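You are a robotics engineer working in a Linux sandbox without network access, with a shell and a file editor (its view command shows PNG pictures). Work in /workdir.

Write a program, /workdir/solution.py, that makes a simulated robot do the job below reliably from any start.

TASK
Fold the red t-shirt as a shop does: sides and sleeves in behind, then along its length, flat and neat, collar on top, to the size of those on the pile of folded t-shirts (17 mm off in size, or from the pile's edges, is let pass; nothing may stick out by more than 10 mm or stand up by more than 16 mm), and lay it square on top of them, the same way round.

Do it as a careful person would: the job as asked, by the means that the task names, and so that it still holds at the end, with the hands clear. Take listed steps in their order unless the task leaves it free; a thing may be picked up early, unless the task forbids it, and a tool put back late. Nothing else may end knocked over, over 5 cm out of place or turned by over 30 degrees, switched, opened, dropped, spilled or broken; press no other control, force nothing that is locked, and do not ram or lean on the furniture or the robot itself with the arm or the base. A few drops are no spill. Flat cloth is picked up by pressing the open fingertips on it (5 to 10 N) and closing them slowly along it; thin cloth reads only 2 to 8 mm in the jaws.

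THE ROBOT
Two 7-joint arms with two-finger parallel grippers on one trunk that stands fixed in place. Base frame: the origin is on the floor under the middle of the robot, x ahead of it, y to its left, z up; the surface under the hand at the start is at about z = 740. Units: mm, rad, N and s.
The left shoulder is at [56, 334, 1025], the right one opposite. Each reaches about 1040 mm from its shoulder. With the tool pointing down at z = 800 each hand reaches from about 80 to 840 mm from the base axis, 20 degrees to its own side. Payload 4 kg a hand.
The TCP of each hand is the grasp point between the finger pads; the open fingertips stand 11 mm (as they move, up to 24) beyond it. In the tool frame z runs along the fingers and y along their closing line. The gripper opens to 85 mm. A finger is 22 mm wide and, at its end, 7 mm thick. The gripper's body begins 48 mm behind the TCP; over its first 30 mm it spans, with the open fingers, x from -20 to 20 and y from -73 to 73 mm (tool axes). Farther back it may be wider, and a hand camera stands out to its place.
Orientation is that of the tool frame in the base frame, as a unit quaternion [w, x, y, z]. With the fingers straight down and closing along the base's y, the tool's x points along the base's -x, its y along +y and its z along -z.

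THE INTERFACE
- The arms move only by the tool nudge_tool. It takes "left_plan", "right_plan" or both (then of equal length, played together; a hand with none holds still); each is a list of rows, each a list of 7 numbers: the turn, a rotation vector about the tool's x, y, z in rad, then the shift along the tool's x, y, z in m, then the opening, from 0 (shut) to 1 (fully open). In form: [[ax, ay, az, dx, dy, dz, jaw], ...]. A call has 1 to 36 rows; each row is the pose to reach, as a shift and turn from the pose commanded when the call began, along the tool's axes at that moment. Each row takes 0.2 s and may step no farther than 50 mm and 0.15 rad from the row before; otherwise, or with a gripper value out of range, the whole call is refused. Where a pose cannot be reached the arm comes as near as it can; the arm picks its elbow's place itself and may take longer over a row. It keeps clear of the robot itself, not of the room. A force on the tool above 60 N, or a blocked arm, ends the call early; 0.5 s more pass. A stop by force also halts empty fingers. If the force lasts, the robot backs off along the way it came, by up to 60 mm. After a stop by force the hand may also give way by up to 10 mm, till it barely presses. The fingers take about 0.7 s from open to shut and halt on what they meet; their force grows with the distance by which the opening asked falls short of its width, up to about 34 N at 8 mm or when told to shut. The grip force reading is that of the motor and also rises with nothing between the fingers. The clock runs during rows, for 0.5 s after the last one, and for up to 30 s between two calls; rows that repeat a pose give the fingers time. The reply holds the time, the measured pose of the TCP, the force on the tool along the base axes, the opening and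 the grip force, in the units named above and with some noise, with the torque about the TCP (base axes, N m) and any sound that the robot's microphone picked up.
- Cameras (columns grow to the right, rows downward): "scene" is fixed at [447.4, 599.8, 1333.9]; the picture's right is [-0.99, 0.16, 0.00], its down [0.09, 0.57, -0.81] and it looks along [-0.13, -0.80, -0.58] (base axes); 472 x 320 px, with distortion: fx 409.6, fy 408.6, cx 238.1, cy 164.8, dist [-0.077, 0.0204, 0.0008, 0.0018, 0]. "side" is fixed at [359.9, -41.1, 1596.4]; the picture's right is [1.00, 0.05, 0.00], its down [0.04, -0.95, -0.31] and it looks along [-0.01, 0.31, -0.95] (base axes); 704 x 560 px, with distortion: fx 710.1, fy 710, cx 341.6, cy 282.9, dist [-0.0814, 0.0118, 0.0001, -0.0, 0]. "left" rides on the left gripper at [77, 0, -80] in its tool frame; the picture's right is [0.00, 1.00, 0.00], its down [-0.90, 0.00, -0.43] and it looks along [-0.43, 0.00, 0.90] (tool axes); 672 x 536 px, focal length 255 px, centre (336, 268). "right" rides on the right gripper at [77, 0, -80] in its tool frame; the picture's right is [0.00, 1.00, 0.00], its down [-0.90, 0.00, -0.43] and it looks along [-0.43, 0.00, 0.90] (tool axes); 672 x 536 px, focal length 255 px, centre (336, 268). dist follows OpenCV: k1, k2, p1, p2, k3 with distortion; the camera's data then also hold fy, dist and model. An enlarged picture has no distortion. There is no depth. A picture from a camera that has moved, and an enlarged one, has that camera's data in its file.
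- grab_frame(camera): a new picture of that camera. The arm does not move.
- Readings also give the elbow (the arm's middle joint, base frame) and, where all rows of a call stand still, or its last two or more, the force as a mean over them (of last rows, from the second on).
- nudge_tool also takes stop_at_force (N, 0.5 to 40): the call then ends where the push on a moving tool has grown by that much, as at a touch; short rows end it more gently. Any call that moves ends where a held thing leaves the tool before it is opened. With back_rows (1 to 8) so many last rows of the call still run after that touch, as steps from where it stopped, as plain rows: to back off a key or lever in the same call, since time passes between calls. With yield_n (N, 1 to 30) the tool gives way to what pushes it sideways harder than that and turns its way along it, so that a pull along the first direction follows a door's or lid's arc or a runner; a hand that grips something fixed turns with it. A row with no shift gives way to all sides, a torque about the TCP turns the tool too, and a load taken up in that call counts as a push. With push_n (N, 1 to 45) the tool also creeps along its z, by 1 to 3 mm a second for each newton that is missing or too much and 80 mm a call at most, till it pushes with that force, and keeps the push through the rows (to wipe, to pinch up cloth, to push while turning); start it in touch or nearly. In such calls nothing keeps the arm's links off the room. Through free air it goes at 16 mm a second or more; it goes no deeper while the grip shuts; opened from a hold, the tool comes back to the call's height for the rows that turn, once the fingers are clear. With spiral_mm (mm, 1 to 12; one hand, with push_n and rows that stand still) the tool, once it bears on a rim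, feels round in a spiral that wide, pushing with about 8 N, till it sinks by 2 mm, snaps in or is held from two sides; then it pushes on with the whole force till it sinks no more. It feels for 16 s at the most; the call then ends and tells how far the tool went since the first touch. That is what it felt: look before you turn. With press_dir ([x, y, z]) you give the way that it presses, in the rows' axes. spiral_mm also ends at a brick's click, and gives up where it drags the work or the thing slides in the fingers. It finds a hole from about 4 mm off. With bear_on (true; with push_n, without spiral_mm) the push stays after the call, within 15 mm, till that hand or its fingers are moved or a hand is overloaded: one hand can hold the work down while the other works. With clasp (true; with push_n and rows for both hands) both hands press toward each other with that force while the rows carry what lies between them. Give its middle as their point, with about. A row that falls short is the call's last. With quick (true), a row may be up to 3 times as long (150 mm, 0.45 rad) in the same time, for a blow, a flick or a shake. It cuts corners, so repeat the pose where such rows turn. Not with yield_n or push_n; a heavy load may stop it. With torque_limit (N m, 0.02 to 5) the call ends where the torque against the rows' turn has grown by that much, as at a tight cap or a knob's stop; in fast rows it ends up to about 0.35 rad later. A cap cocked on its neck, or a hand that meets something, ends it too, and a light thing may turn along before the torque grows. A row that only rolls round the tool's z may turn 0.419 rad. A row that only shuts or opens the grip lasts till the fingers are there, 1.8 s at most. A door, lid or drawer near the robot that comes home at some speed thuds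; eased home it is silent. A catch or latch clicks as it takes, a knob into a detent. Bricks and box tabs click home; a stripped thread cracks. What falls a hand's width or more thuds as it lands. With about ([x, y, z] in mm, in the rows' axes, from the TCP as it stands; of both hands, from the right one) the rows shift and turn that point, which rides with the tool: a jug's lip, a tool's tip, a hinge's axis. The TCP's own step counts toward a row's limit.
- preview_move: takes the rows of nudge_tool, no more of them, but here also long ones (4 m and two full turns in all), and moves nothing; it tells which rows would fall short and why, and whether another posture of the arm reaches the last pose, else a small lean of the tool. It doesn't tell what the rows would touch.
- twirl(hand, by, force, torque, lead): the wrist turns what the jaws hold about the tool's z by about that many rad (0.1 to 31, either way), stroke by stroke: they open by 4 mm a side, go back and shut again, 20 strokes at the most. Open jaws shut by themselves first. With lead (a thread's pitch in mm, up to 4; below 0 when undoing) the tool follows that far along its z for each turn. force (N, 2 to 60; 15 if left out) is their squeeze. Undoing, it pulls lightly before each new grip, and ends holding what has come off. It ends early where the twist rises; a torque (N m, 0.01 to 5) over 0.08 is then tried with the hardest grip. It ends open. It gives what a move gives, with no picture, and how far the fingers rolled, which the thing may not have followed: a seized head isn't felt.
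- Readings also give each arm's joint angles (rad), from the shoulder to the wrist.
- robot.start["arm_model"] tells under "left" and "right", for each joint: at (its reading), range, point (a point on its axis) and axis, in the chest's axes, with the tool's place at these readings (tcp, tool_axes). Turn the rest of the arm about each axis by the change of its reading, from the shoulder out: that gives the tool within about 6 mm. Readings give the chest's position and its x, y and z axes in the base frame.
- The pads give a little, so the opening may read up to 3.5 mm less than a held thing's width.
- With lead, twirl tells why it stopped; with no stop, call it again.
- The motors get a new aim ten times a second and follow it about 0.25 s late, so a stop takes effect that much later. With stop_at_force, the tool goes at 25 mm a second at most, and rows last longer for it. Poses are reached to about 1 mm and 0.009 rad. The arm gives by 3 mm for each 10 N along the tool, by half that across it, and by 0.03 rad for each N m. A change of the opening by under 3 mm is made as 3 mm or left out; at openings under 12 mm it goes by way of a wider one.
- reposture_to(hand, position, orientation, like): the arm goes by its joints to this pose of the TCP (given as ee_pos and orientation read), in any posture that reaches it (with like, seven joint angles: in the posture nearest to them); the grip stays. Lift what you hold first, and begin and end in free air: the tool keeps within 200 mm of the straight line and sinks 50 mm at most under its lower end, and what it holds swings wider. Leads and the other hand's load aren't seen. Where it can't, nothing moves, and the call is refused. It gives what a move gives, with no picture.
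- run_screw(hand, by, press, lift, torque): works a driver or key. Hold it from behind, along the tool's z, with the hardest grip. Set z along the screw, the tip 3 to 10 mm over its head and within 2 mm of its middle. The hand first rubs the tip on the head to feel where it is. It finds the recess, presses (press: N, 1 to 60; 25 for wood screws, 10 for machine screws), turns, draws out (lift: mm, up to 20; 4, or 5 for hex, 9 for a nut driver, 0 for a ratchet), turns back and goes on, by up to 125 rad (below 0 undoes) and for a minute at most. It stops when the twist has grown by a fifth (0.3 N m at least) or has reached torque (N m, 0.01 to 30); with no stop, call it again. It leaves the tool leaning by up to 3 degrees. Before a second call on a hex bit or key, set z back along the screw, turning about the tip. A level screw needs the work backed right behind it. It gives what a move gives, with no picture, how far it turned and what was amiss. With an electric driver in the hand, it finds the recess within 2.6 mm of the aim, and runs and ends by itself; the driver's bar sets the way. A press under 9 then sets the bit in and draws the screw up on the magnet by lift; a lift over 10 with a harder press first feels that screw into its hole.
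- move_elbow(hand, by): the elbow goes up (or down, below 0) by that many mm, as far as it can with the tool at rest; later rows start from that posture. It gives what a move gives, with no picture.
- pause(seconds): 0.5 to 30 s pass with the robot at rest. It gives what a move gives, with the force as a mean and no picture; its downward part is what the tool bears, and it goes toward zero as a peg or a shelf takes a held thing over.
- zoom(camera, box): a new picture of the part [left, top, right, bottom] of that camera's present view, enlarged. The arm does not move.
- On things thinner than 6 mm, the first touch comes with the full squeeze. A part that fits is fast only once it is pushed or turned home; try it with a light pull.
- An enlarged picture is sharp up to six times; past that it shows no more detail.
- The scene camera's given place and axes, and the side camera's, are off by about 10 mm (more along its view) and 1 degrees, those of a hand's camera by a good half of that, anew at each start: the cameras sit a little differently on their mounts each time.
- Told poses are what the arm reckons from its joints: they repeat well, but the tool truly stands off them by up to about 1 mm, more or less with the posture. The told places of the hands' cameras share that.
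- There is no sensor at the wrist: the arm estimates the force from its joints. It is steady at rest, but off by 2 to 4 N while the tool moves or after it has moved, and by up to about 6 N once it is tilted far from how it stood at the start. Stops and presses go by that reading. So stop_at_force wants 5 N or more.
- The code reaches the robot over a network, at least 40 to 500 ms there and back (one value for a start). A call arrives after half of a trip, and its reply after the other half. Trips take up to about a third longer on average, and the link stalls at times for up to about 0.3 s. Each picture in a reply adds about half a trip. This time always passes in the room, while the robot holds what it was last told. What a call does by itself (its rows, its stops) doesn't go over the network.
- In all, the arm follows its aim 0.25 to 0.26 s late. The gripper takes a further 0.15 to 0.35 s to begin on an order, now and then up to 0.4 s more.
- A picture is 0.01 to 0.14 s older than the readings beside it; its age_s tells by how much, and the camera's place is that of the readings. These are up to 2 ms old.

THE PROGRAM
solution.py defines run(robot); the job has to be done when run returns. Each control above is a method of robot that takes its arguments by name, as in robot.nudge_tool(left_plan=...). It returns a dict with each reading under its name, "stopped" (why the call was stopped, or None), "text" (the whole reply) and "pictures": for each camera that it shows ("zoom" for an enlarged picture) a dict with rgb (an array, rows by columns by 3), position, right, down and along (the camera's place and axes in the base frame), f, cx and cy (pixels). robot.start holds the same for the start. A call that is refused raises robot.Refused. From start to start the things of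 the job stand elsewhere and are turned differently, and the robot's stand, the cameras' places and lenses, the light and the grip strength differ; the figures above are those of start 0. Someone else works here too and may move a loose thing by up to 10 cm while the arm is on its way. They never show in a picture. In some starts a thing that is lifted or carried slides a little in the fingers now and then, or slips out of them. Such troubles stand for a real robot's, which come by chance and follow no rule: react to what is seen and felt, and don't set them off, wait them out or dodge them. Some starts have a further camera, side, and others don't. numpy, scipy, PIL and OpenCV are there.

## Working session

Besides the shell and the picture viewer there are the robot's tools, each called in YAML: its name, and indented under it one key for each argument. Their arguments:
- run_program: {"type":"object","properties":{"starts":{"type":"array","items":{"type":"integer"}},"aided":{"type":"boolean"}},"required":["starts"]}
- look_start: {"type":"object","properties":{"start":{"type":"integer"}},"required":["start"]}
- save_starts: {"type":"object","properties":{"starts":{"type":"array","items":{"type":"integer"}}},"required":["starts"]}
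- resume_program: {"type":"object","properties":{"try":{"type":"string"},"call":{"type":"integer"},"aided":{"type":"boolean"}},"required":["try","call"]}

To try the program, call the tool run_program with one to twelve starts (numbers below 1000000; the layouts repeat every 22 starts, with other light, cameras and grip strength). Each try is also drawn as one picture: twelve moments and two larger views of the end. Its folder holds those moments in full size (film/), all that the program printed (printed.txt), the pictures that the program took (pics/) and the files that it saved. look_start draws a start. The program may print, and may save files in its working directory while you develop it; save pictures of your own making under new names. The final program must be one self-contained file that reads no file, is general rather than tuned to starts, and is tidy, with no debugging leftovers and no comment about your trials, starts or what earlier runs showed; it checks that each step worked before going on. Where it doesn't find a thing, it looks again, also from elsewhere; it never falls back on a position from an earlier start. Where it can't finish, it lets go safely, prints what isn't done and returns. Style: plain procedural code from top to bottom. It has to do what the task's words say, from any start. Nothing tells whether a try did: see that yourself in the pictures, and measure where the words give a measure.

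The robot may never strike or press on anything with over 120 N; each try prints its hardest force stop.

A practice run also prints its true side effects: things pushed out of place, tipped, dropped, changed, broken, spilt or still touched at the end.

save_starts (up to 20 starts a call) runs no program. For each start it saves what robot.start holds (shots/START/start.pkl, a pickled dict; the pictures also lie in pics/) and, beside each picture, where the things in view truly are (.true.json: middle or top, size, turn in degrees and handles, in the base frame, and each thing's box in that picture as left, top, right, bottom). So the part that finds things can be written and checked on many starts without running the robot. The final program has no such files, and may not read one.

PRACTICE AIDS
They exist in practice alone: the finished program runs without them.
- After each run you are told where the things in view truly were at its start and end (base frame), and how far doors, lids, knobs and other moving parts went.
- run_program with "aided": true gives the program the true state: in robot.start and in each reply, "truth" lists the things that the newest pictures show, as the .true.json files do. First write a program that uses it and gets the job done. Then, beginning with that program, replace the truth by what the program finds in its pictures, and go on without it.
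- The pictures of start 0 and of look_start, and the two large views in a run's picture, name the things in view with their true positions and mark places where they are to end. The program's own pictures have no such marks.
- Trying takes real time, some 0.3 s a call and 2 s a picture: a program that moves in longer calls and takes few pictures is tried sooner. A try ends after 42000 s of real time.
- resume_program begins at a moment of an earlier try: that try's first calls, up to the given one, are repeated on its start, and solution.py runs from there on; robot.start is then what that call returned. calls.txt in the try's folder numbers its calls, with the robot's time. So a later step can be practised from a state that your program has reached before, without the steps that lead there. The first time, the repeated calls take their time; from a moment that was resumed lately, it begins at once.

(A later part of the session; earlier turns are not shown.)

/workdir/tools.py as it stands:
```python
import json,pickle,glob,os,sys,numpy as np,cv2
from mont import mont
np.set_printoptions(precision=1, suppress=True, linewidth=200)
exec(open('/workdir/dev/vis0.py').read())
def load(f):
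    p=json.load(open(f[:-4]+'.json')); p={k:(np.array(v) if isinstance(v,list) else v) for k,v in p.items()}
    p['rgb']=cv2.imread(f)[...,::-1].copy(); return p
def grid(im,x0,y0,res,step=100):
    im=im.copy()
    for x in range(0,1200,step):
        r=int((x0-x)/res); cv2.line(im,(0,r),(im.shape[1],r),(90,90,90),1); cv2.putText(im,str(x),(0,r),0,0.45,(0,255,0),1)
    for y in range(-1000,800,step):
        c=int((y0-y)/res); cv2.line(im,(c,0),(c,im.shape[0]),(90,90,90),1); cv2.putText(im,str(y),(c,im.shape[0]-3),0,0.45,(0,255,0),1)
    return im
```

run_program:
  starts: [540,541,542,543,544,545,546,547,548,549,551,554]
  aided: false

```text
start 540: the program ran to its end; ended at 294 s after 100 calls; force stops 0; side effects: none; picture: runs/058_start540/film.png
truly, at the start (base frame, mm): red t-shirt middle [518.0, -172.0, 762.0], its own corners (two of the hem, then the upper outer ends) [[467.0, -166.0, 745.0], [487.0, -162.0, 742.0], [540.0, -237.0, 741.0], [456.0, -75.0, 741.0]], the middle of its top edge [576.0, -141.0, 742.0], 23% lying open; folded teal t-shirt middle [465.0, -430.0, 771.0], turned -58.0 degrees; folded yellow t-shirt middle [470.0, -425.0, 750.0], turned -60.0 degrees
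truly, at the end (base frame, mm): red t-shirt middle [458.0, -436.0, 793.0], its own corners (two of the hem, then the upper outer ends) [[501.0, -350.0, 786.0], [552.0, -463.0, 794.0], [504.0, -473.0, 798.0], [475.0, -410.0, 788.0]], the middle of its top edge [553.0, -366.0, 783.0], 29% lying open; folded teal t-shirt middle [465.0, -430.0, 771.0], turned -58.0 degrees; folded yellow t-shirt middle [470.0, -425.0, 750.0], turned -60.0 degrees
The red shirt lies folded on the pile.

start 541: the program ran to its end; ended at 316 s after 104 calls; force stops 0; side effects: none; picture: runs/058_start541/film.png
truly, at the start (base frame, mm): red t-shirt middle [618.0, -124.0, 762.0], its own corners (two of the hem, then the upper outer ends) [[566.0, -124.0, 745.0], [586.0, -117.0, 742.0], [648.0, -186.0, 741.0], [545.0, -35.0, 741.0]], the middle of its top edge [672.0, -87.0, 742.0], 23% lying open; folded teal t-shirt middle [545.0, -408.0, 771.0], turned -113.0 degrees; folded yellow t-shirt middle [554.0, -404.0, 750.0], turned -116.0 degrees
truly, at the end (base frame, mm): red t-shirt middle [533.0, -406.0, 792.0], its own corners (two of the hem, then the upper outer ends) [[644.0, -398.0, 785.0], [601.0, -466.0, 789.0], [545.0, -459.0, 794.0], [560.0, -382.0, 791.0]], the middle of its top edge [642.0, -448.0, 783.0], 29% lying open; folded teal t-shirt middle [545.0, -408.0, 771.0], turned -113.0 degrees; folded yellow t-shirt middle [554.0, -404.0, 750.0], turned -116.0 degrees
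The red shirt lies folded on the pile.

start 542: the program ran to its end; ended at 403 s after 125 calls; force stops 0; side effects: none; picture: runs/058_start542/film.png
truly, at the start (base frame, mm): red t-shirt middle [494.0, -371.0, 762.0], its own corners (two of the hem, then the upper outer ends) [[442.0, -364.0, 745.0], [463.0, -360.0, 742.0], [515.0, -437.0, 741.0], [434.0, -273.0, 741.0]], the middle of its top edge [552.0, -342.0, 742.0], 23% lying open
truly, at the end (base frame, mm): red t-shirt middle [479.0, -710.0, 793.0], its own corners (two of the hem, then the upper outer ends) [[597.0, -690.0, 786.0], [545.0, -792.0, 787.0], [517.0, -768.0, 789.0], [508.0, -707.0, 794.0]], the middle of its top edge [588.0, -742.0, 783.0], 28% lying open; folded teal t-shirt middle [489.0, -712.0, 771.0], turned -110.0 degrees; folded yellow t-shirt middle [507.0, -709.0, 750.0], turned -106.0 degrees
The red shirt lies folded on the pile.

start 543: the program ran to its end; ended at 296 s after 97 calls; force stops 0; side effects: none; picture: runs/058_start543/film.png
truly, at the start (base frame, mm): red t-shirt middle [523.0, -53.0, 762.0], its own corners (two of the hem, then the upper outer ends) [[471.0, -54.0, 745.0], [491.0, -47.0, 742.0], [554.0, -114.0, 741.0], [448.0, 35.0, 741.0]], the middle of its top edge [576.0, -15.0, 742.0], 23% lying open; folded teal t-shirt middle [611.0, -383.0, 771.0], turned -68.0 degrees; folded yellow t-shirt middle [619.0, -375.0, 750.0], turned -71.0 degrees
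truly, at the end (base frame, mm): red t-shirt middle [602.0, -395.0, 794.0], its own corners (two of the hem, then the upper outer ends) [[659.0, -325.0, 786.0], [715.0, -417.0, 783.0], [666.0, -449.0, 797.0], [608.0, -372.0, 791.0]], the middle of its top edge [707.0, -357.0, 783.0], 28% lying open; folded teal t-shirt middle [611.0, -383.0, 771.0], turned -68.0 degrees; folded yellow t-shirt middle [619.0, -375.0, 750.0], turned -71.0 degrees
The red shirt lies folded on the pile.

start 544: the program ran to its end; ended at 302 s after 95 calls; force stops 0; side effects: none; picture: runs/058_start544/film.png
truly, at the start (base frame, mm): red t-shirt middle [627.0, -117.0, 762.0], its own corners (two of the hem, then the upper outer ends) [[577.0, -129.0, 745.0], [594.0, -118.0, 742.0], [671.0, -169.0, 741.0], [534.0, -49.0, 741.0]], the middle of its top edge [670.0, -67.0, 742.0], 23% lying open; folded teal t-shirt middle [664.0, -405.0, 771.0], turned -92.0 degrees; folded yellow t-shirt middle [674.0, -403.0, 750.0], turned -94.0 degrees
truly, at the end (base frame, mm): red t-shirt middle [662.0, -407.0, 793.0], its own corners (two of the hem, then the upper outer ends) [[759.0, -356.0, 794.0], [757.0, -456.0, 785.0], [707.0, -466.0, 795.0], [703.0, -357.0, 792.0]], the middle of its top edge [771.0, -401.0, 783.0], 27% lying open; folded teal t-shirt middle [664.0, -405.0, 771.0], turned -92.0 degrees; folded yellow t-shirt middle [674.0, -403.0, 750.0], turned -94.0 degrees
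The red shirt lies folded on the pile.

start 545: the program ran to its end; ended at 317 s after 102 calls; force stops 0; side effects: none; picture: runs/058_start545/film.png
truly, at the start (base frame, mm): red t-shirt middle [586.0, -8.0, 762.0], its own corners (two of the hem, then the upper outer ends) [[535.0, -20.0, 745.0], [553.0, -9.0, 742.0], [629.0, -61.0, 741.0], [494.0, 62.0, 741.0]], the middle of its top edge [630.0, 41.0, 742.0], 23% lying open; folded teal t-shirt middle [537.0, -431.0, 771.0], turned -97.0 degrees; folded yellow t-shirt middle [546.0, -435.0, 750.0], turned -100.0 degrees
truly, at the end (base frame, mm): red t-shirt middle [532.0, -433.0, 794.0], its own corners (two of the hem, then the upper outer ends) [[623.0, -380.0, 785.0], [593.0, -506.0, 783.0], [554.0, -467.0, 801.0], [573.0, -414.0, 786.0]], the middle of its top edge [649.0, -459.0, 783.0], 28% lying open; folded teal t-shirt middle [537.0, -431.0, 771.0], turned -97.0 degrees; folded yellow t-shirt middle [546.0, -435.0, 750.0], turned -100.0 degrees
The red shirt lies folded on the pile.

start 546: the program ran to its end; ended at 326 s after 103 calls; force stops 0; side effects: none; picture: runs/058_start546/film.png
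truly, at the start (base frame, mm): red t-shirt middle [658.0, -118.0, 762.0], its own corners (two of the hem, then the upper outer ends) [[606.0, -125.0, 745.0], [625.0, -116.0, 742.0], [696.0, -174.0, 741.0], [571.0, -41.0, 741.0]], the middle of its top edge [705.0, -73.0, 742.0], 23% lying open
truly, at the end (base frame, mm): red t-shirt middle [627.0, -461.0, 794.0], its own corners (two of the hem, then the upper outer ends) [[695.0, -413.0, 788.0], [723.0, -505.0, 783.0], [674.0, -514.0, 795.0], [635.0, -438.0, 789.0]], the middle of its top edge [733.0, -435.0, 783.0], 28% lying open; folded teal t-shirt middle [636.0, -457.0, 771.0], turned -79.0 degrees; folded yellow t-shirt middle [647.0, -445.0, 750.0], turned -82.0 degrees
The red shirt lies folded on the pile.

start 547: the program ran to its end; ended at 434 s after 137 calls; force stops 0; side effects: none; picture: runs/058_start547/film.png
truly, at the start (base frame, mm): red t-shirt middle [549.0, -81.0, 762.0], its own corners (two of the hem, then the upper outer ends) [[498.0, -94.0, 745.0], [516.0, -83.0, 742.0], [593.0, -132.0, 741.0], [454.0, -14.0, 741.0]], the middle of its top edge [590.0, -30.0, 742.0], 23% lying open; folded teal t-shirt middle [566.0, -488.0, 771.0], turned -83.0 degrees; folded yellow t-shirt middle [578.0, -478.0, 750.0], turned -85.0 degrees
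truly, at the end (base frame, mm): red t-shirt middle [560.0, -488.0, 794.0], its own corners (two of the hem, then the upper outer ends) [[649.0, -440.0, 790.0], [639.0, -531.0, 787.0], [572.0, -530.0, 793.0], [592.0, -465.0, 794.0]], the middle of its top edge [671.0, -478.0, 783.0], 28% lying open; folded teal t-shirt middle [566.0, -488.0, 771.0], turned -83.0 degrees; folded yellow t-shirt middle [578.0, -478.0, 750.0], turned -85.0 degrees
The red shirt lies folded on the pile.

start 548: the program ran to its end; ended at 332 s after 103 calls; force stops 0; side effects: none; picture: runs/058_start548/film.png
truly, at the start (base frame, mm): red t-shirt middle [562.0, 15.0, 762.0], its own corners (two of the hem, then the upper outer ends) [[513.0, -2.0, 745.0], [529.0, 10.0, 742.0], [610.0, -34.0, 741.0], [463.0, 74.0, 741.0]], the middle of its top edge [600.0, 68.0, 742.0], 23% lying open; folded teal t-shirt middle [526.0, -443.0, 771.0], turned -106.0 degrees; folded yellow t-shirt middle [536.0, -443.0, 750.0], turned -108.0 degrees
truly, at the end (base frame, mm): red t-shirt middle [523.0, -442.0, 793.0], its own corners (two of the hem, then the upper outer ends) [[625.0, -428.0, 786.0], [586.0, -519.0, 788.0], [540.0, -496.0, 793.0], [572.0, -414.0, 791.0]], the middle of its top edge [635.0, -473.0, 783.0], 29% lying open; folded teal t-shirt middle [526.0, -443.0, 771.0], turned -106.0 degrees; folded yellow t-shirt middle [536.0, -443.0, 750.0], turned -108.0 degrees
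The red shirt lies folded on the pile.

start 549: the program ran to its end; ended at 383 s after 115 calls; force stops 0; side effects: none; picture: runs/058_start549/film.png
truly, at the start (base frame, mm): red t-shirt middle [579.0, 23.0, 762.0], its own corners (two of the hem, then the upper outer ends) [[529.0, 36.0, 745.0], [549.0, 37.0, 742.0], [593.0, -44.0, 741.0], [529.0, 127.0, 741.0]], the middle of its top edge [640.0, 46.0, 742.0], 23% lying open; folded teal t-shirt middle [572.0, -369.0, 771.0], turned -81.0 degrees; folded yellow t-shirt middle [583.0, -358.0, 750.0], turned -84.0 degrees
truly, at the end (base frame, mm): red t-shirt middle [567.0, -372.0, 793.0], its own corners (two of the hem, then the upper outer ends) [[644.0, -314.0, 787.0], [664.0, -415.0, 783.0], [614.0, -422.0, 794.0], [607.0, -327.0, 793.0]], the middle of its top edge [676.0, -348.0, 783.0], 29% lying open; folded teal t-shirt middle [572.0, -369.0, 771.0], turned -81.0 degrees; folded yellow t-shirt middle [583.0, -358.0, 750.0], turned -84.0 degrees
The red shirt lies folded on the pile.

start 551: the program ran to its end; ended at 374 s after 111 calls; force stops 0; side effects: none; picture: runs/058_start551/film.png
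truly, at the start (base frame, mm): red t-shirt middle [601.0, -105.0, 762.0], its own corners (two of the hem, then the upper outer ends) [[549.0, -112.0, 745.0], [567.0, -103.0, 742.0], [639.0, -161.0, 741.0], [515.0, -28.0, 741.0]], the middle of its top edge [648.0, -60.0, 742.0], 23% lying open; folded teal t-shirt middle [638.0, -524.0, 771.0], turned -69.0 degrees; folded yellow t-shirt middle [646.0, -516.0, 750.0], turned -71.0 degrees
truly, at the end (base frame, mm): red t-shirt middle [631.0, -521.0, 794.0], its own corners (two of the hem, then the upper outer ends) [[678.0, -422.0, 784.0], [727.0, -544.0, 785.0], [686.0, -552.0, 798.0], [637.0, -471.0, 795.0]], the middle of its top edge [735.0, -466.0, 783.0], 28% lying open; folded teal t-shirt middle [640.0, -516.0, 771.0], turned -64.0 degrees; folded yellow t-shirt middle [653.0, -513.0, 750.0], turned -67.0 degrees
The red shirt lies folded on the pile.

start 554: the program ran to its end; ended at 370 s after 114 calls; force stops 0; side effects: none; picture: runs/058_start554/film.png
truly, at the start (base frame, mm): red t-shirt middle [546.0, -129.0, 762.0], its own corners (two of the hem, then the upper outer ends) [[499.0, -152.0, 745.0], [514.0, -137.0, 742.0], [600.0, -171.0, 741.0], [440.0, -82.0, 741.0]], the middle of its top edge [577.0, -71.0, 742.0], 22% lying open; folded teal t-shirt middle [576.0, -537.0, 771.0], turned -62.0 degrees; folded yellow t-shirt middle [583.0, -532.0, 750.0], turned -65.0 degrees
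truly, at the end (base frame, mm): red t-shirt middle [560.0, -533.0, 793.0], its own corners (two of the hem, then the upper outer ends) [[606.0, -442.0, 786.0], [681.0, -531.0, 789.0], [622.0, -574.0, 791.0], [546.0, -489.0, 791.0]], the middle of its top edge [646.0, -467.0, 783.0], 27% lying open; folded teal t-shirt middle [576.0, -526.0, 771.0], turned -58.0 degrees; folded yellow t-shirt middle [584.0, -526.0, 750.0], turned -60.0 degrees
The red shirt lies folded on the pile.
```

```bash
cd /workdir && python3 chk.py '058*' 542=489,-712,-110 551=640,-516,-64 554=576,-526,-58; wc -l solution.py; md5sum solution.py
```

```text
540 L12 size [237. 193.] edges over pile (fold,right,collar,left) [4. 3. 4. 1.] turn 0.0 thick med/max 22.0 32 pleat 0.049
541 L13 size [234. 195.] edges over pile (fold,right,collar,left) [4. 6. 2. 0.] turn 0.8 thick med/max 20.0 28 pleat 0.045
542 L14 size [231. 193.] edges over pile (fold,right,collar,left) [ 4.  2. -2.  2.] turn -0.3 thick med/max 20.0 26 pleat 0.051
543 L15 size [232. 192.] edges over pile (fold,right,collar,left) [ 6.  8. -4. -5.] turn 0.6 thick med/max 22.0 32 pleat 0.046
544 L16 size [228. 197.] edges over pile (fold,right,collar,left) [-0.  6.  1.  2.] turn 1.5 thick med/max 24.0 32 pleat 0.047
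545 L17 size [236. 196.] edges over pile (fold,right,collar,left) [0. 4. 6. 2.] turn 1.8 thick med/max 20.0 32 pleat 0.045
546 L18 size [233. 195.] edges over pile (fold,right,collar,left) [ 8.  3. -2.  3.] turn 0.9 thick med/max 22.0 32 pleat 0.046
547 L19 size [230. 200.] edges over pile (fold,right,collar,left) [0. 5. 0. 6.] turn 0.5 thick med/max 26.0 36 pleat 0.052
548 L20 size [230. 196.] edges over pile (fold,right,collar,left) [-1.  1.  3.  6.] turn 0.7 thick med/max 20.0 24 pleat 0.042
549 L21 size [233. 198.] edges over pile (fold,right,collar,left) [3. 7. 1. 2.] turn 0.1 thick med/max 18.0 26 pleat 0.044
551 L1 size [233. 195.] edges over pile (fold,right,collar,left) [5. 2. 1. 4.] turn 1.8 thick med/max 20.0 30 pleat 0.042
554 L4 size [219. 194.] edges over pile (fold,right,collar,left) [  3.  -4. -10.   9.] turn 2.9 thick med/max 20.0 30 pleat 0.053
1238 solution.py
3728ef913a8e171a8586ff3736f47889  solution.py
```

View /workdir/tmp/m.jpg

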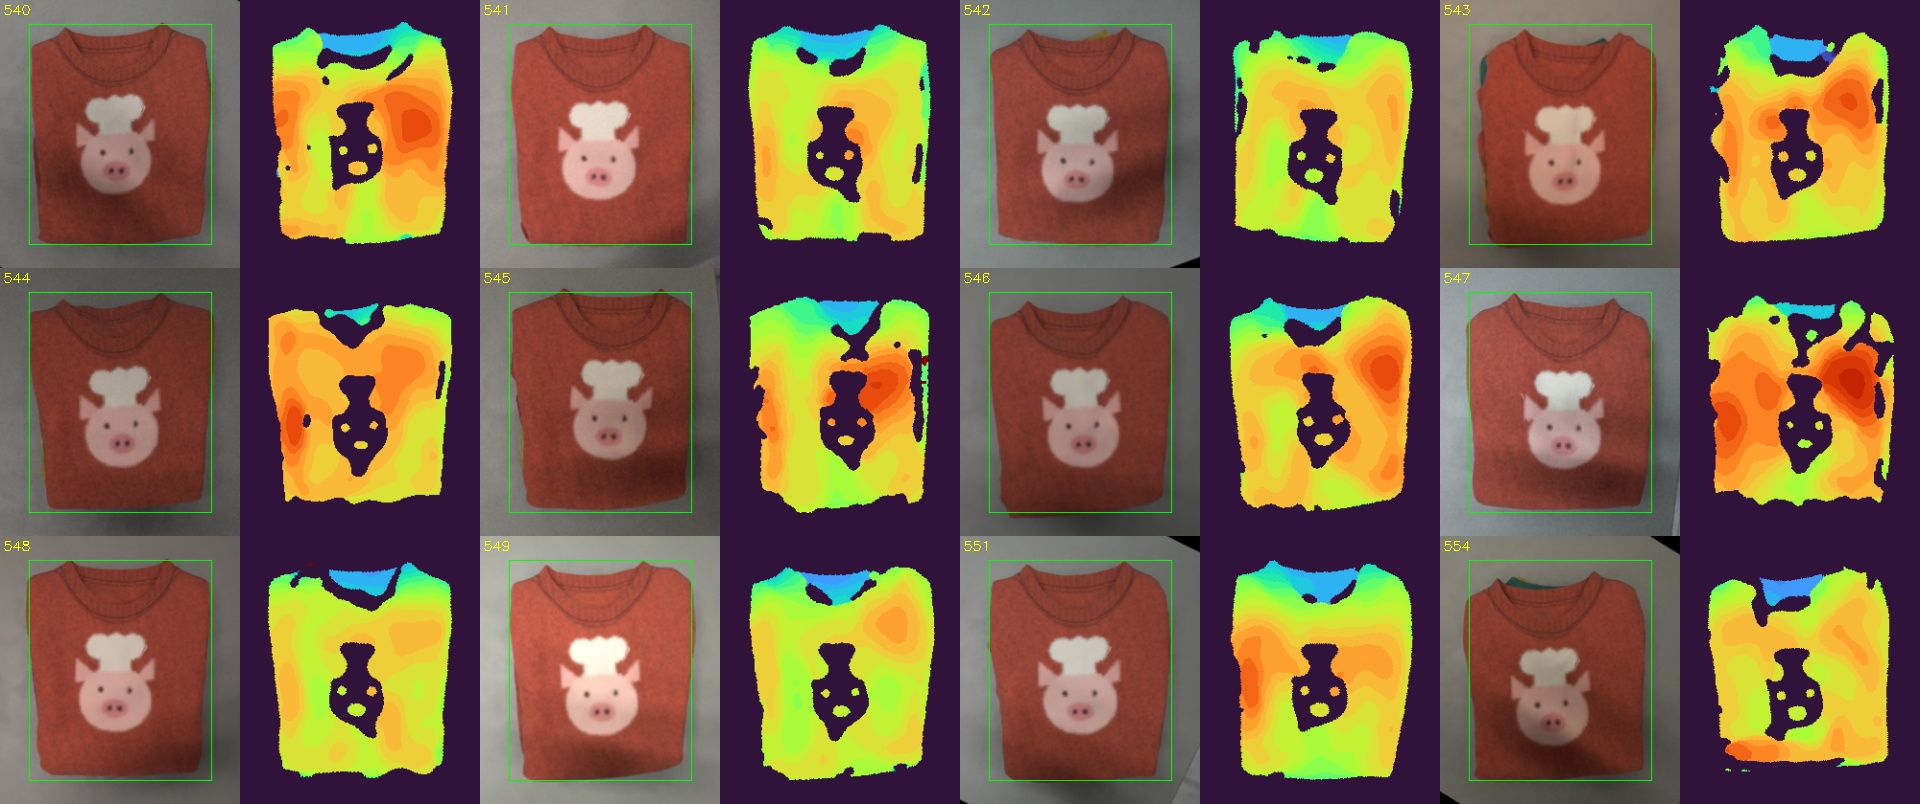

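run_program:
  starts: [572,573,574,575,576,577,578,579,580,581,582,583]

```text
start 572: the program ran to its end; ended at 284 s after 99 calls; force stops 0; side effects: none; picture: runs/059_start572/film.png
truly, at the start (base frame, mm): red t-shirt middle [438.0, 69.0, 762.0], its own corners (two of the hem, then the upper outer ends) [[389.0, 51.0, 745.0], [405.0, 64.0, 742.0], [487.0, 21.0, 741.0], [338.0, 127.0, 741.0]], the middle of its top edge [475.0, 123.0, 742.0], 23% lying open; folded teal t-shirt middle [531.0, -301.0, 771.0], turned -65.0 degrees; folded yellow t-shirt middle [538.0, -295.0, 750.0], turned -68.0 degrees
truly, at the end (base frame, mm): red t-shirt middle [519.0, -312.0, 793.0], its own corners (two of the hem, then the upper outer ends) [[582.0, -225.0, 786.0], [633.0, -315.0, 785.0], [556.0, -300.0, 786.0], [544.0, -278.0, 788.0]], the middle of its top edge [622.0, -271.0, 784.0], 28% lying open; folded teal t-shirt middle [531.0, -301.0, 771.0], turned -65.0 degrees; folded yellow t-shirt middle [538.0, -295.0, 750.0], turned -68.0 degrees
The red shirt lies folded on the pile.

start 573: the program ran to its end; ended at 342 s after 108 calls; force stops 0; side effects: none; picture: runs/059_start573/film.png
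truly, at the start (base frame, mm): red t-shirt middle [600.0, -105.0, 762.0], its own corners (two of the hem, then the upper outer ends) [[549.0, -112.0, 745.0], [567.0, -103.0, 742.0], [639.0, -162.0, 741.0], [515.0, -28.0, 741.0]], the middle of its top edge [648.0, -60.0, 742.0], 23% lying open
truly, at the end (base frame, mm): red t-shirt middle [619.0, -523.0, 793.0], its own corners (two of the hem, then the upper outer ends) [[677.0, -451.0, 783.0], [725.0, -532.0, 785.0], [677.0, -575.0, 792.0], [635.0, -479.0, 791.0]], the middle of its top edge [718.0, -460.0, 783.0], 29% lying open; folded teal t-shirt middle [640.0, -515.0, 771.0], turned -64.0 degrees; folded yellow t-shirt middle [654.0, -513.0, 750.0], turned -67.0 degrees
The red shirt lies folded on the pile.

start 574: the program ran to its end; ended at 286 s after 96 calls; force stops 0; side effects: none; picture: runs/059_start574/film.png
truly, at the start (base frame, mm): red t-shirt middle [540.0, 145.0, 762.0], its own corners (two of the hem, then the upper outer ends) [[490.0, 130.0, 745.0], [507.0, 142.0, 742.0], [586.0, 95.0, 741.0], [443.0, 209.0, 741.0]], the middle of its top edge [580.0, 197.0, 742.0], 23% lying open; folded teal t-shirt middle [587.0, -322.0, 771.0], turned -92.0 degrees; folded yellow t-shirt middle [597.0, -321.0, 750.0], turned -95.0 degrees
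truly, at the end (base frame, mm): red t-shirt middle [580.0, -323.0, 793.0], its own corners (two of the hem, then the upper outer ends) [[672.0, -289.0, 789.0], [673.0, -379.0, 789.0], [601.0, -383.0, 792.0], [631.0, -274.0, 795.0]], the middle of its top edge [696.0, -329.0, 783.0], 28% lying open; folded teal t-shirt middle [587.0, -322.0, 771.0], turned -92.0 degrees; folded yellow t-shirt middle [597.0, -321.0, 750.0], turned -95.0 degrees
The red shirt lies folded on the pile.

start 575: the program ran to its end; ended at 289 s after 98 calls; force stops 0; side effects: none; picture: runs/059_start575/film.png
truly, at the start (base frame, mm): red t-shirt middle [553.0, 156.0, 762.0], its own corners (two of the hem, then the upper outer ends) [[501.0, 147.0, 745.0], [520.0, 157.0, 742.0], [593.0, 101.0, 741.0], [465.0, 231.0, 741.0]], the middle of its top edge [599.0, 202.0, 742.0], 23% lying open; folded teal t-shirt middle [441.0, -292.0, 771.0], turned -108.0 degrees; folded yellow t-shirt middle [451.0, -291.0, 750.0], turned -110.0 degrees
truly, at the end (base frame, mm): red t-shirt middle [429.0, -288.0, 793.0], its own corners (two of the hem, then the upper outer ends) [[524.0, -291.0, 786.0], [500.0, -345.0, 788.0], [443.0, -327.0, 791.0], [469.0, -250.0, 794.0]], the middle of its top edge [541.0, -325.0, 783.0], 28% lying open; folded teal t-shirt middle [441.0, -292.0, 771.0], turned -108.0 degrees; folded yellow t-shirt middle [451.0, -291.0, 750.0], turned -110.0 degrees
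The red shirt lies folded on the pile.

start 576: the program ran to its end; ended at 384 s after 122 calls; force stops 0; side effects: none; picture: runs/059_start576/film.png
truly, at the start (base frame, mm): red t-shirt middle [546.0, -129.0, 762.0], its own corners (two of the hem, then the upper outer ends) [[499.0, -152.0, 745.0], [514.0, -137.0, 742.0], [600.0, -171.0, 741.0], [440.0, -82.0, 741.0]], the middle of its top edge [577.0, -71.0, 742.0], 22% lying open; folded teal t-shirt middle [576.0, -537.0, 771.0], turned -62.0 degrees; folded yellow t-shirt middle [583.0, -532.0, 750.0], turned -65.0 degrees
truly, at the end (base frame, mm): red t-shirt middle [571.0, -532.0, 792.0], its own corners (two of the hem, then the upper outer ends) [[625.0, -460.0, 787.0], [682.0, -560.0, 785.0], [617.0, -492.0, 788.0], [596.0, -513.0, 794.0]], the middle of its top edge [668.0, -464.0, 783.0], 30% lying open; folded teal t-shirt middle [575.0, -527.0, 771.0], turned -61.0 degrees; folded yellow t-shirt middle [582.0, -526.0, 750.0], turned -62.0 degrees
The red shirt lies folded on the pile.

start 577: the program ran to its end; ended at 308 s after 105 calls; force stops 0; side effects: none; picture: runs/059_start577/film.png
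truly, at the start (base frame, mm): red t-shirt middle [610.0, 16.0, 762.0], its own corners (two of the hem, then the upper outer ends) [[560.0, 3.0, 745.0], [577.0, 14.0, 742.0], [655.0, -35.0, 741.0], [516.0, 84.0, 741.0]], the middle of its top edge [652.0, 66.0, 742.0], 23% lying open; folded teal t-shirt middle [540.0, -384.0, 771.0], turned -114.0 degrees; folded yellow t-shirt middle [549.0, -380.0, 750.0], turned -117.0 degrees
truly, at the end (base frame, mm): red t-shirt middle [533.0, -383.0, 793.0], its own corners (two of the hem, then the upper outer ends) [[637.0, -383.0, 786.0], [593.0, -456.0, 784.0], [521.0, -415.0, 791.0], [604.0, -357.0, 793.0]], the middle of its top edge [640.0, -436.0, 783.0], 28% lying open; folded teal t-shirt middle [540.0, -384.0, 771.0], turned -114.0 degrees; folded yellow t-shirt middle [549.0, -380.0, 750.0], turned -117.0 degrees
The red shirt lies folded on the pile.

start 578: the program ran to its end; ended at 339 s after 99 calls; force stops 0; side effects: none; picture: runs/059_start578/film.png
truly, at the start (base frame, mm): red t-shirt middle [564.0, -197.0, 762.0], its own corners (two of the hem, then the upper outer ends) [[512.0, -196.0, 745.0], [532.0, -190.0, 742.0], [593.0, -259.0, 741.0], [491.0, -107.0, 741.0]], the middle of its top edge [618.0, -160.0, 742.0], 23% lying open; folded teal t-shirt middle [529.0, -536.0, 771.0], turned -76.0 degrees; folded yellow t-shirt middle [539.0, -524.0, 750.0], turned -79.0 degrees
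truly, at the end (base frame, mm): red t-shirt middle [521.0, -538.0, 793.0], its own corners (two of the hem, then the upper outer ends) [[592.0, -453.0, 785.0], [619.0, -579.0, 783.0], [570.0, -582.0, 796.0], [545.0, -535.0, 787.0]], the middle of its top edge [628.0, -501.0, 783.0], 29% lying open; folded teal t-shirt middle [529.0, -536.0, 771.0], turned -76.0 degrees; folded yellow t-shirt middle [539.0, -524.0, 750.0], turned -79.0 degrees
The red shirt lies folded on the pile.

start 579: the program ran to its end; ended at 282 s after 98 calls; force stops 0; side effects: none; picture: runs/059_start579/film.png
truly, at the start (base frame, mm): red t-shirt middle [580.0, 66.0, 762.0], its own corners (two of the hem, then the upper outer ends) [[528.0, 61.0, 745.0], [547.0, 69.0, 742.0], [615.0, 8.0, 741.0], [498.0, 147.0, 741.0]], the middle of its top edge [630.0, 109.0, 742.0], 23% lying open; folded teal t-shirt middle [638.0, -275.0, 771.0], turned -114.0 degrees; folded yellow t-shirt middle [647.0, -270.0, 750.0], turned -117.0 degrees
truly, at the end (base frame, mm): red t-shirt middle [632.0, -273.0, 793.0], its own corners (two of the hem, then the upper outer ends) [[739.0, -273.0, 786.0], [688.0, -355.0, 787.0], [641.0, -339.0, 791.0], [669.0, -252.0, 791.0]], the middle of its top edge [743.0, -311.0, 783.0], 28% lying open; folded teal t-shirt middle [638.0, -275.0, 771.0], turned -114.0 degrees; folded yellow t-shirt middle [647.0, -270.0, 750.0], turned -117.0 degrees
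The red shirt lies folded on the pile.

start 580: the program ran to its end; ended at 305 s after 100 calls; force stops 0; side effects: none; picture: runs/059_start580/film.png
truly, at the start (base frame, mm): red t-shirt middle [477.0, -17.0, 762.0], its own corners (two of the hem, then the upper outer ends) [[427.0, -3.0, 745.0], [448.0, -2.0, 742.0], [489.0, -84.0, 741.0], [430.0, 88.0, 741.0]], the middle of its top edge [539.0, 4.0, 742.0], 23% lying open; folded teal t-shirt middle [386.0, -342.0, 771.0], turned -73.0 degrees; folded yellow t-shirt middle [395.0, -331.0, 750.0], turned -76.0 degrees
truly, at the end (base frame, mm): red t-shirt middle [379.0, -345.0, 793.0], its own corners (two of the hem, then the upper outer ends) [[432.0, -257.0, 784.0], [485.0, -369.0, 786.0], [419.0, -381.0, 791.0], [399.0, -268.0, 802.0]], the middle of its top edge [496.0, -319.0, 783.0], 29% lying open; folded teal t-shirt middle [386.0, -342.0, 771.0], turned -73.0 degrees; folded yellow t-shirt middle [395.0, -331.0, 750.0], turned -76.0 degrees
The red shirt lies folded on the pile.

start 581: the program ran to its end; ended at 808 s after 245 calls; force stops 0; side effects: none; picture: runs/059_start581/film.png
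truly, at the start (base frame, mm): red t-shirt middle [454.0, -148.0, 762.0], its own corners (two of the hem, then the upper outer ends) [[404.0, -133.0, 745.0], [425.0, -133.0, 742.0], [465.0, -215.0, 741.0], [408.0, -42.0, 741.0]], the middle of its top edge [516.0, -127.0, 742.0], 23% lying open; folded teal t-shirt middle [580.0, -483.0, 771.0], turned -110.0 degrees; folded yellow t-shirt middle [589.0, -480.0, 750.0], turned -112.0 degrees
truly, at the end (base frame, mm): red t-shirt middle [569.0, -471.0, 793.0], its own corners (two of the hem, then the upper outer ends) [[651.0, -445.0, 792.0], [646.0, -557.0, 788.0], [594.0, -513.0, 790.0], [619.0, -428.0, 794.0]], the middle of its top edge [676.0, -505.0, 783.0], 28% lying open; folded teal t-shirt middle [577.0, -470.0, 771.0], turned -107.0 degrees; folded yellow t-shirt middle [587.0, -475.0, 750.0], turned -107.0 degrees
Not right yet: a pleat runs down its front
The red shirt lies folded on the pile.

start 582: the program ran to its end; ended at 315 s after 103 calls; force stops 0; side effects: none; picture: runs/059_start582/film.png
truly, at the start (base frame, mm): red t-shirt middle [552.0, -36.0, 762.0], its own corners (two of the hem, then the upper outer ends) [[507.0, -63.0, 745.0], [520.0, -48.0, 742.0], [609.0, -73.0, 741.0], [442.0, 1.0, 741.0]], the middle of its top edge [577.0, 24.0, 742.0], 23% lying open; folded teal t-shirt middle [449.0, -464.0, 771.0], turned -89.0 degrees; folded yellow t-shirt middle [459.0, -460.0, 750.0], turned -91.0 degrees
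truly, at the end (base frame, mm): red t-shirt middle [442.0, -463.0, 794.0], its own corners (two of the hem, then the upper outer ends) [[538.0, -419.0, 787.0], [521.0, -524.0, 783.0], [461.0, -530.0, 798.0], [473.0, -438.0, 790.0]], the middle of its top edge [549.0, -447.0, 783.0], 28% lying open; folded teal t-shirt middle [449.0, -464.0, 771.0], turned -89.0 degrees; folded yellow t-shirt middle [459.0, -460.0, 750.0], turned -91.0 degrees
The red shirt lies folded on the pile.

start 583: the program ran to its end; ended at 810 s after 240 calls; force stops 0; side effects: none; picture: runs/059_start583/film.png
truly, at the start (base frame, mm): red t-shirt middle [625.0, -94.0, 762.0], its own corners (two of the hem, then the upper outer ends) [[574.0, -109.0, 745.0], [592.0, -97.0, 742.0], [670.0, -145.0, 741.0], [529.0, -29.0, 741.0]], the middle of its top edge [666.0, -44.0, 742.0], 23% lying open; folded teal t-shirt middle [676.0, -420.0, 771.0], turned -68.0 degrees; folded yellow t-shirt middle [684.0, -412.0, 750.0], turned -71.0 degrees
truly, at the end (base frame, mm): red t-shirt middle [672.0, -421.0, 793.0], its own corners (two of the hem, then the upper outer ends) [[720.0, -338.0, 787.0], [764.0, -462.0, 787.0], [723.0, -450.0, 790.0], [678.0, -374.0, 792.0]], the middle of its top edge [780.0, -373.0, 783.0], 29% lying open; folded teal t-shirt middle [676.0, -420.0, 771.0], turned -68.0 degrees; folded yellow t-shirt middle [684.0, -412.0, 750.0], turned -71.0 degrees
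Not right yet: it doesn't lie square on the pile
The red shirt lies folded on the pile.
```

```bash
cd /workdir && md5sum solution.py && python3 chk.py '059*' 573=640,-515,-64 576=575,-527,-61 581=577,-470,-107
```

```text
3728ef913a8e171a8586ff3736f47889  solution.py
572 L0 size [227. 195.] edges over pile (fold,right,collar,left) [ 7.  8. -9. -2.] turn -0.3 thick med/max 18.0 28 pleat 0.054
573 L1 size [231. 199.] edges over pile (fold,right,collar,left) [ 15.  -2. -10.  12.] turn 2.0 thick med/max 26.0 34 pleat 0.051
574 L2 size [234. 194.] edges over pile (fold,right,collar,left) [1. 4. 2. 0.] turn -1.1 thick med/max 20.0 28 pleat 0.048
575 L3 size [233. 184.] edges over pile (fold,right,collar,left) [ 4. -3.  1.  0.] turn 1.4 thick med/max 18.0 24 pleat 0.046
576 L4 size [240. 200.] edges over pile (fold,right,collar,left) [5. 8. 7. 2.] turn 1.8 thick med/max 18.0 28 pleat 0.054
577 L5 size [232. 187.] edges over pile (fold,right,collar,left) [-2.  4.  4. -5.] turn -0.6 thick med/max 22.0 30 pleat 0.042
578 L6 size [233. 201.] edges over pile (fold,right,collar,left) [2. 4. 2. 8.] turn 0.6 thick med/max 22.0 28 pleat 0.044
579 L7 size [236. 193.] edges over pile (fold,right,collar,left) [2. 3. 6. 2.] turn -0.0 thick med/max 24.0 30 pleat 0.047
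580 L8 size [235. 199.] edges over pile (fold,right,collar,left) [1. 9. 6. 2.] turn -1.8 thick med/max 18.0 30 pleat 0.044
581 L9 size [232. 193.] edges over pile (fold,right,collar,left) [ 3.  7. -0. -2.] turn -1.0 thick med/max 24.0 30 pleat 0.042
582 L10 size [228. 195.] edges over pile (fold,right,collar,left) [ 1. -5.  1. 10.] turn 2.8 thick med/max 22.0 32 pleat 0.047
583 L11 size [237. 198.] edges over pile (fold,right,collar,left) [3. 7. 2. 3.] turn -2.7 thick med/max 20.0 30 pleat 0.039
```

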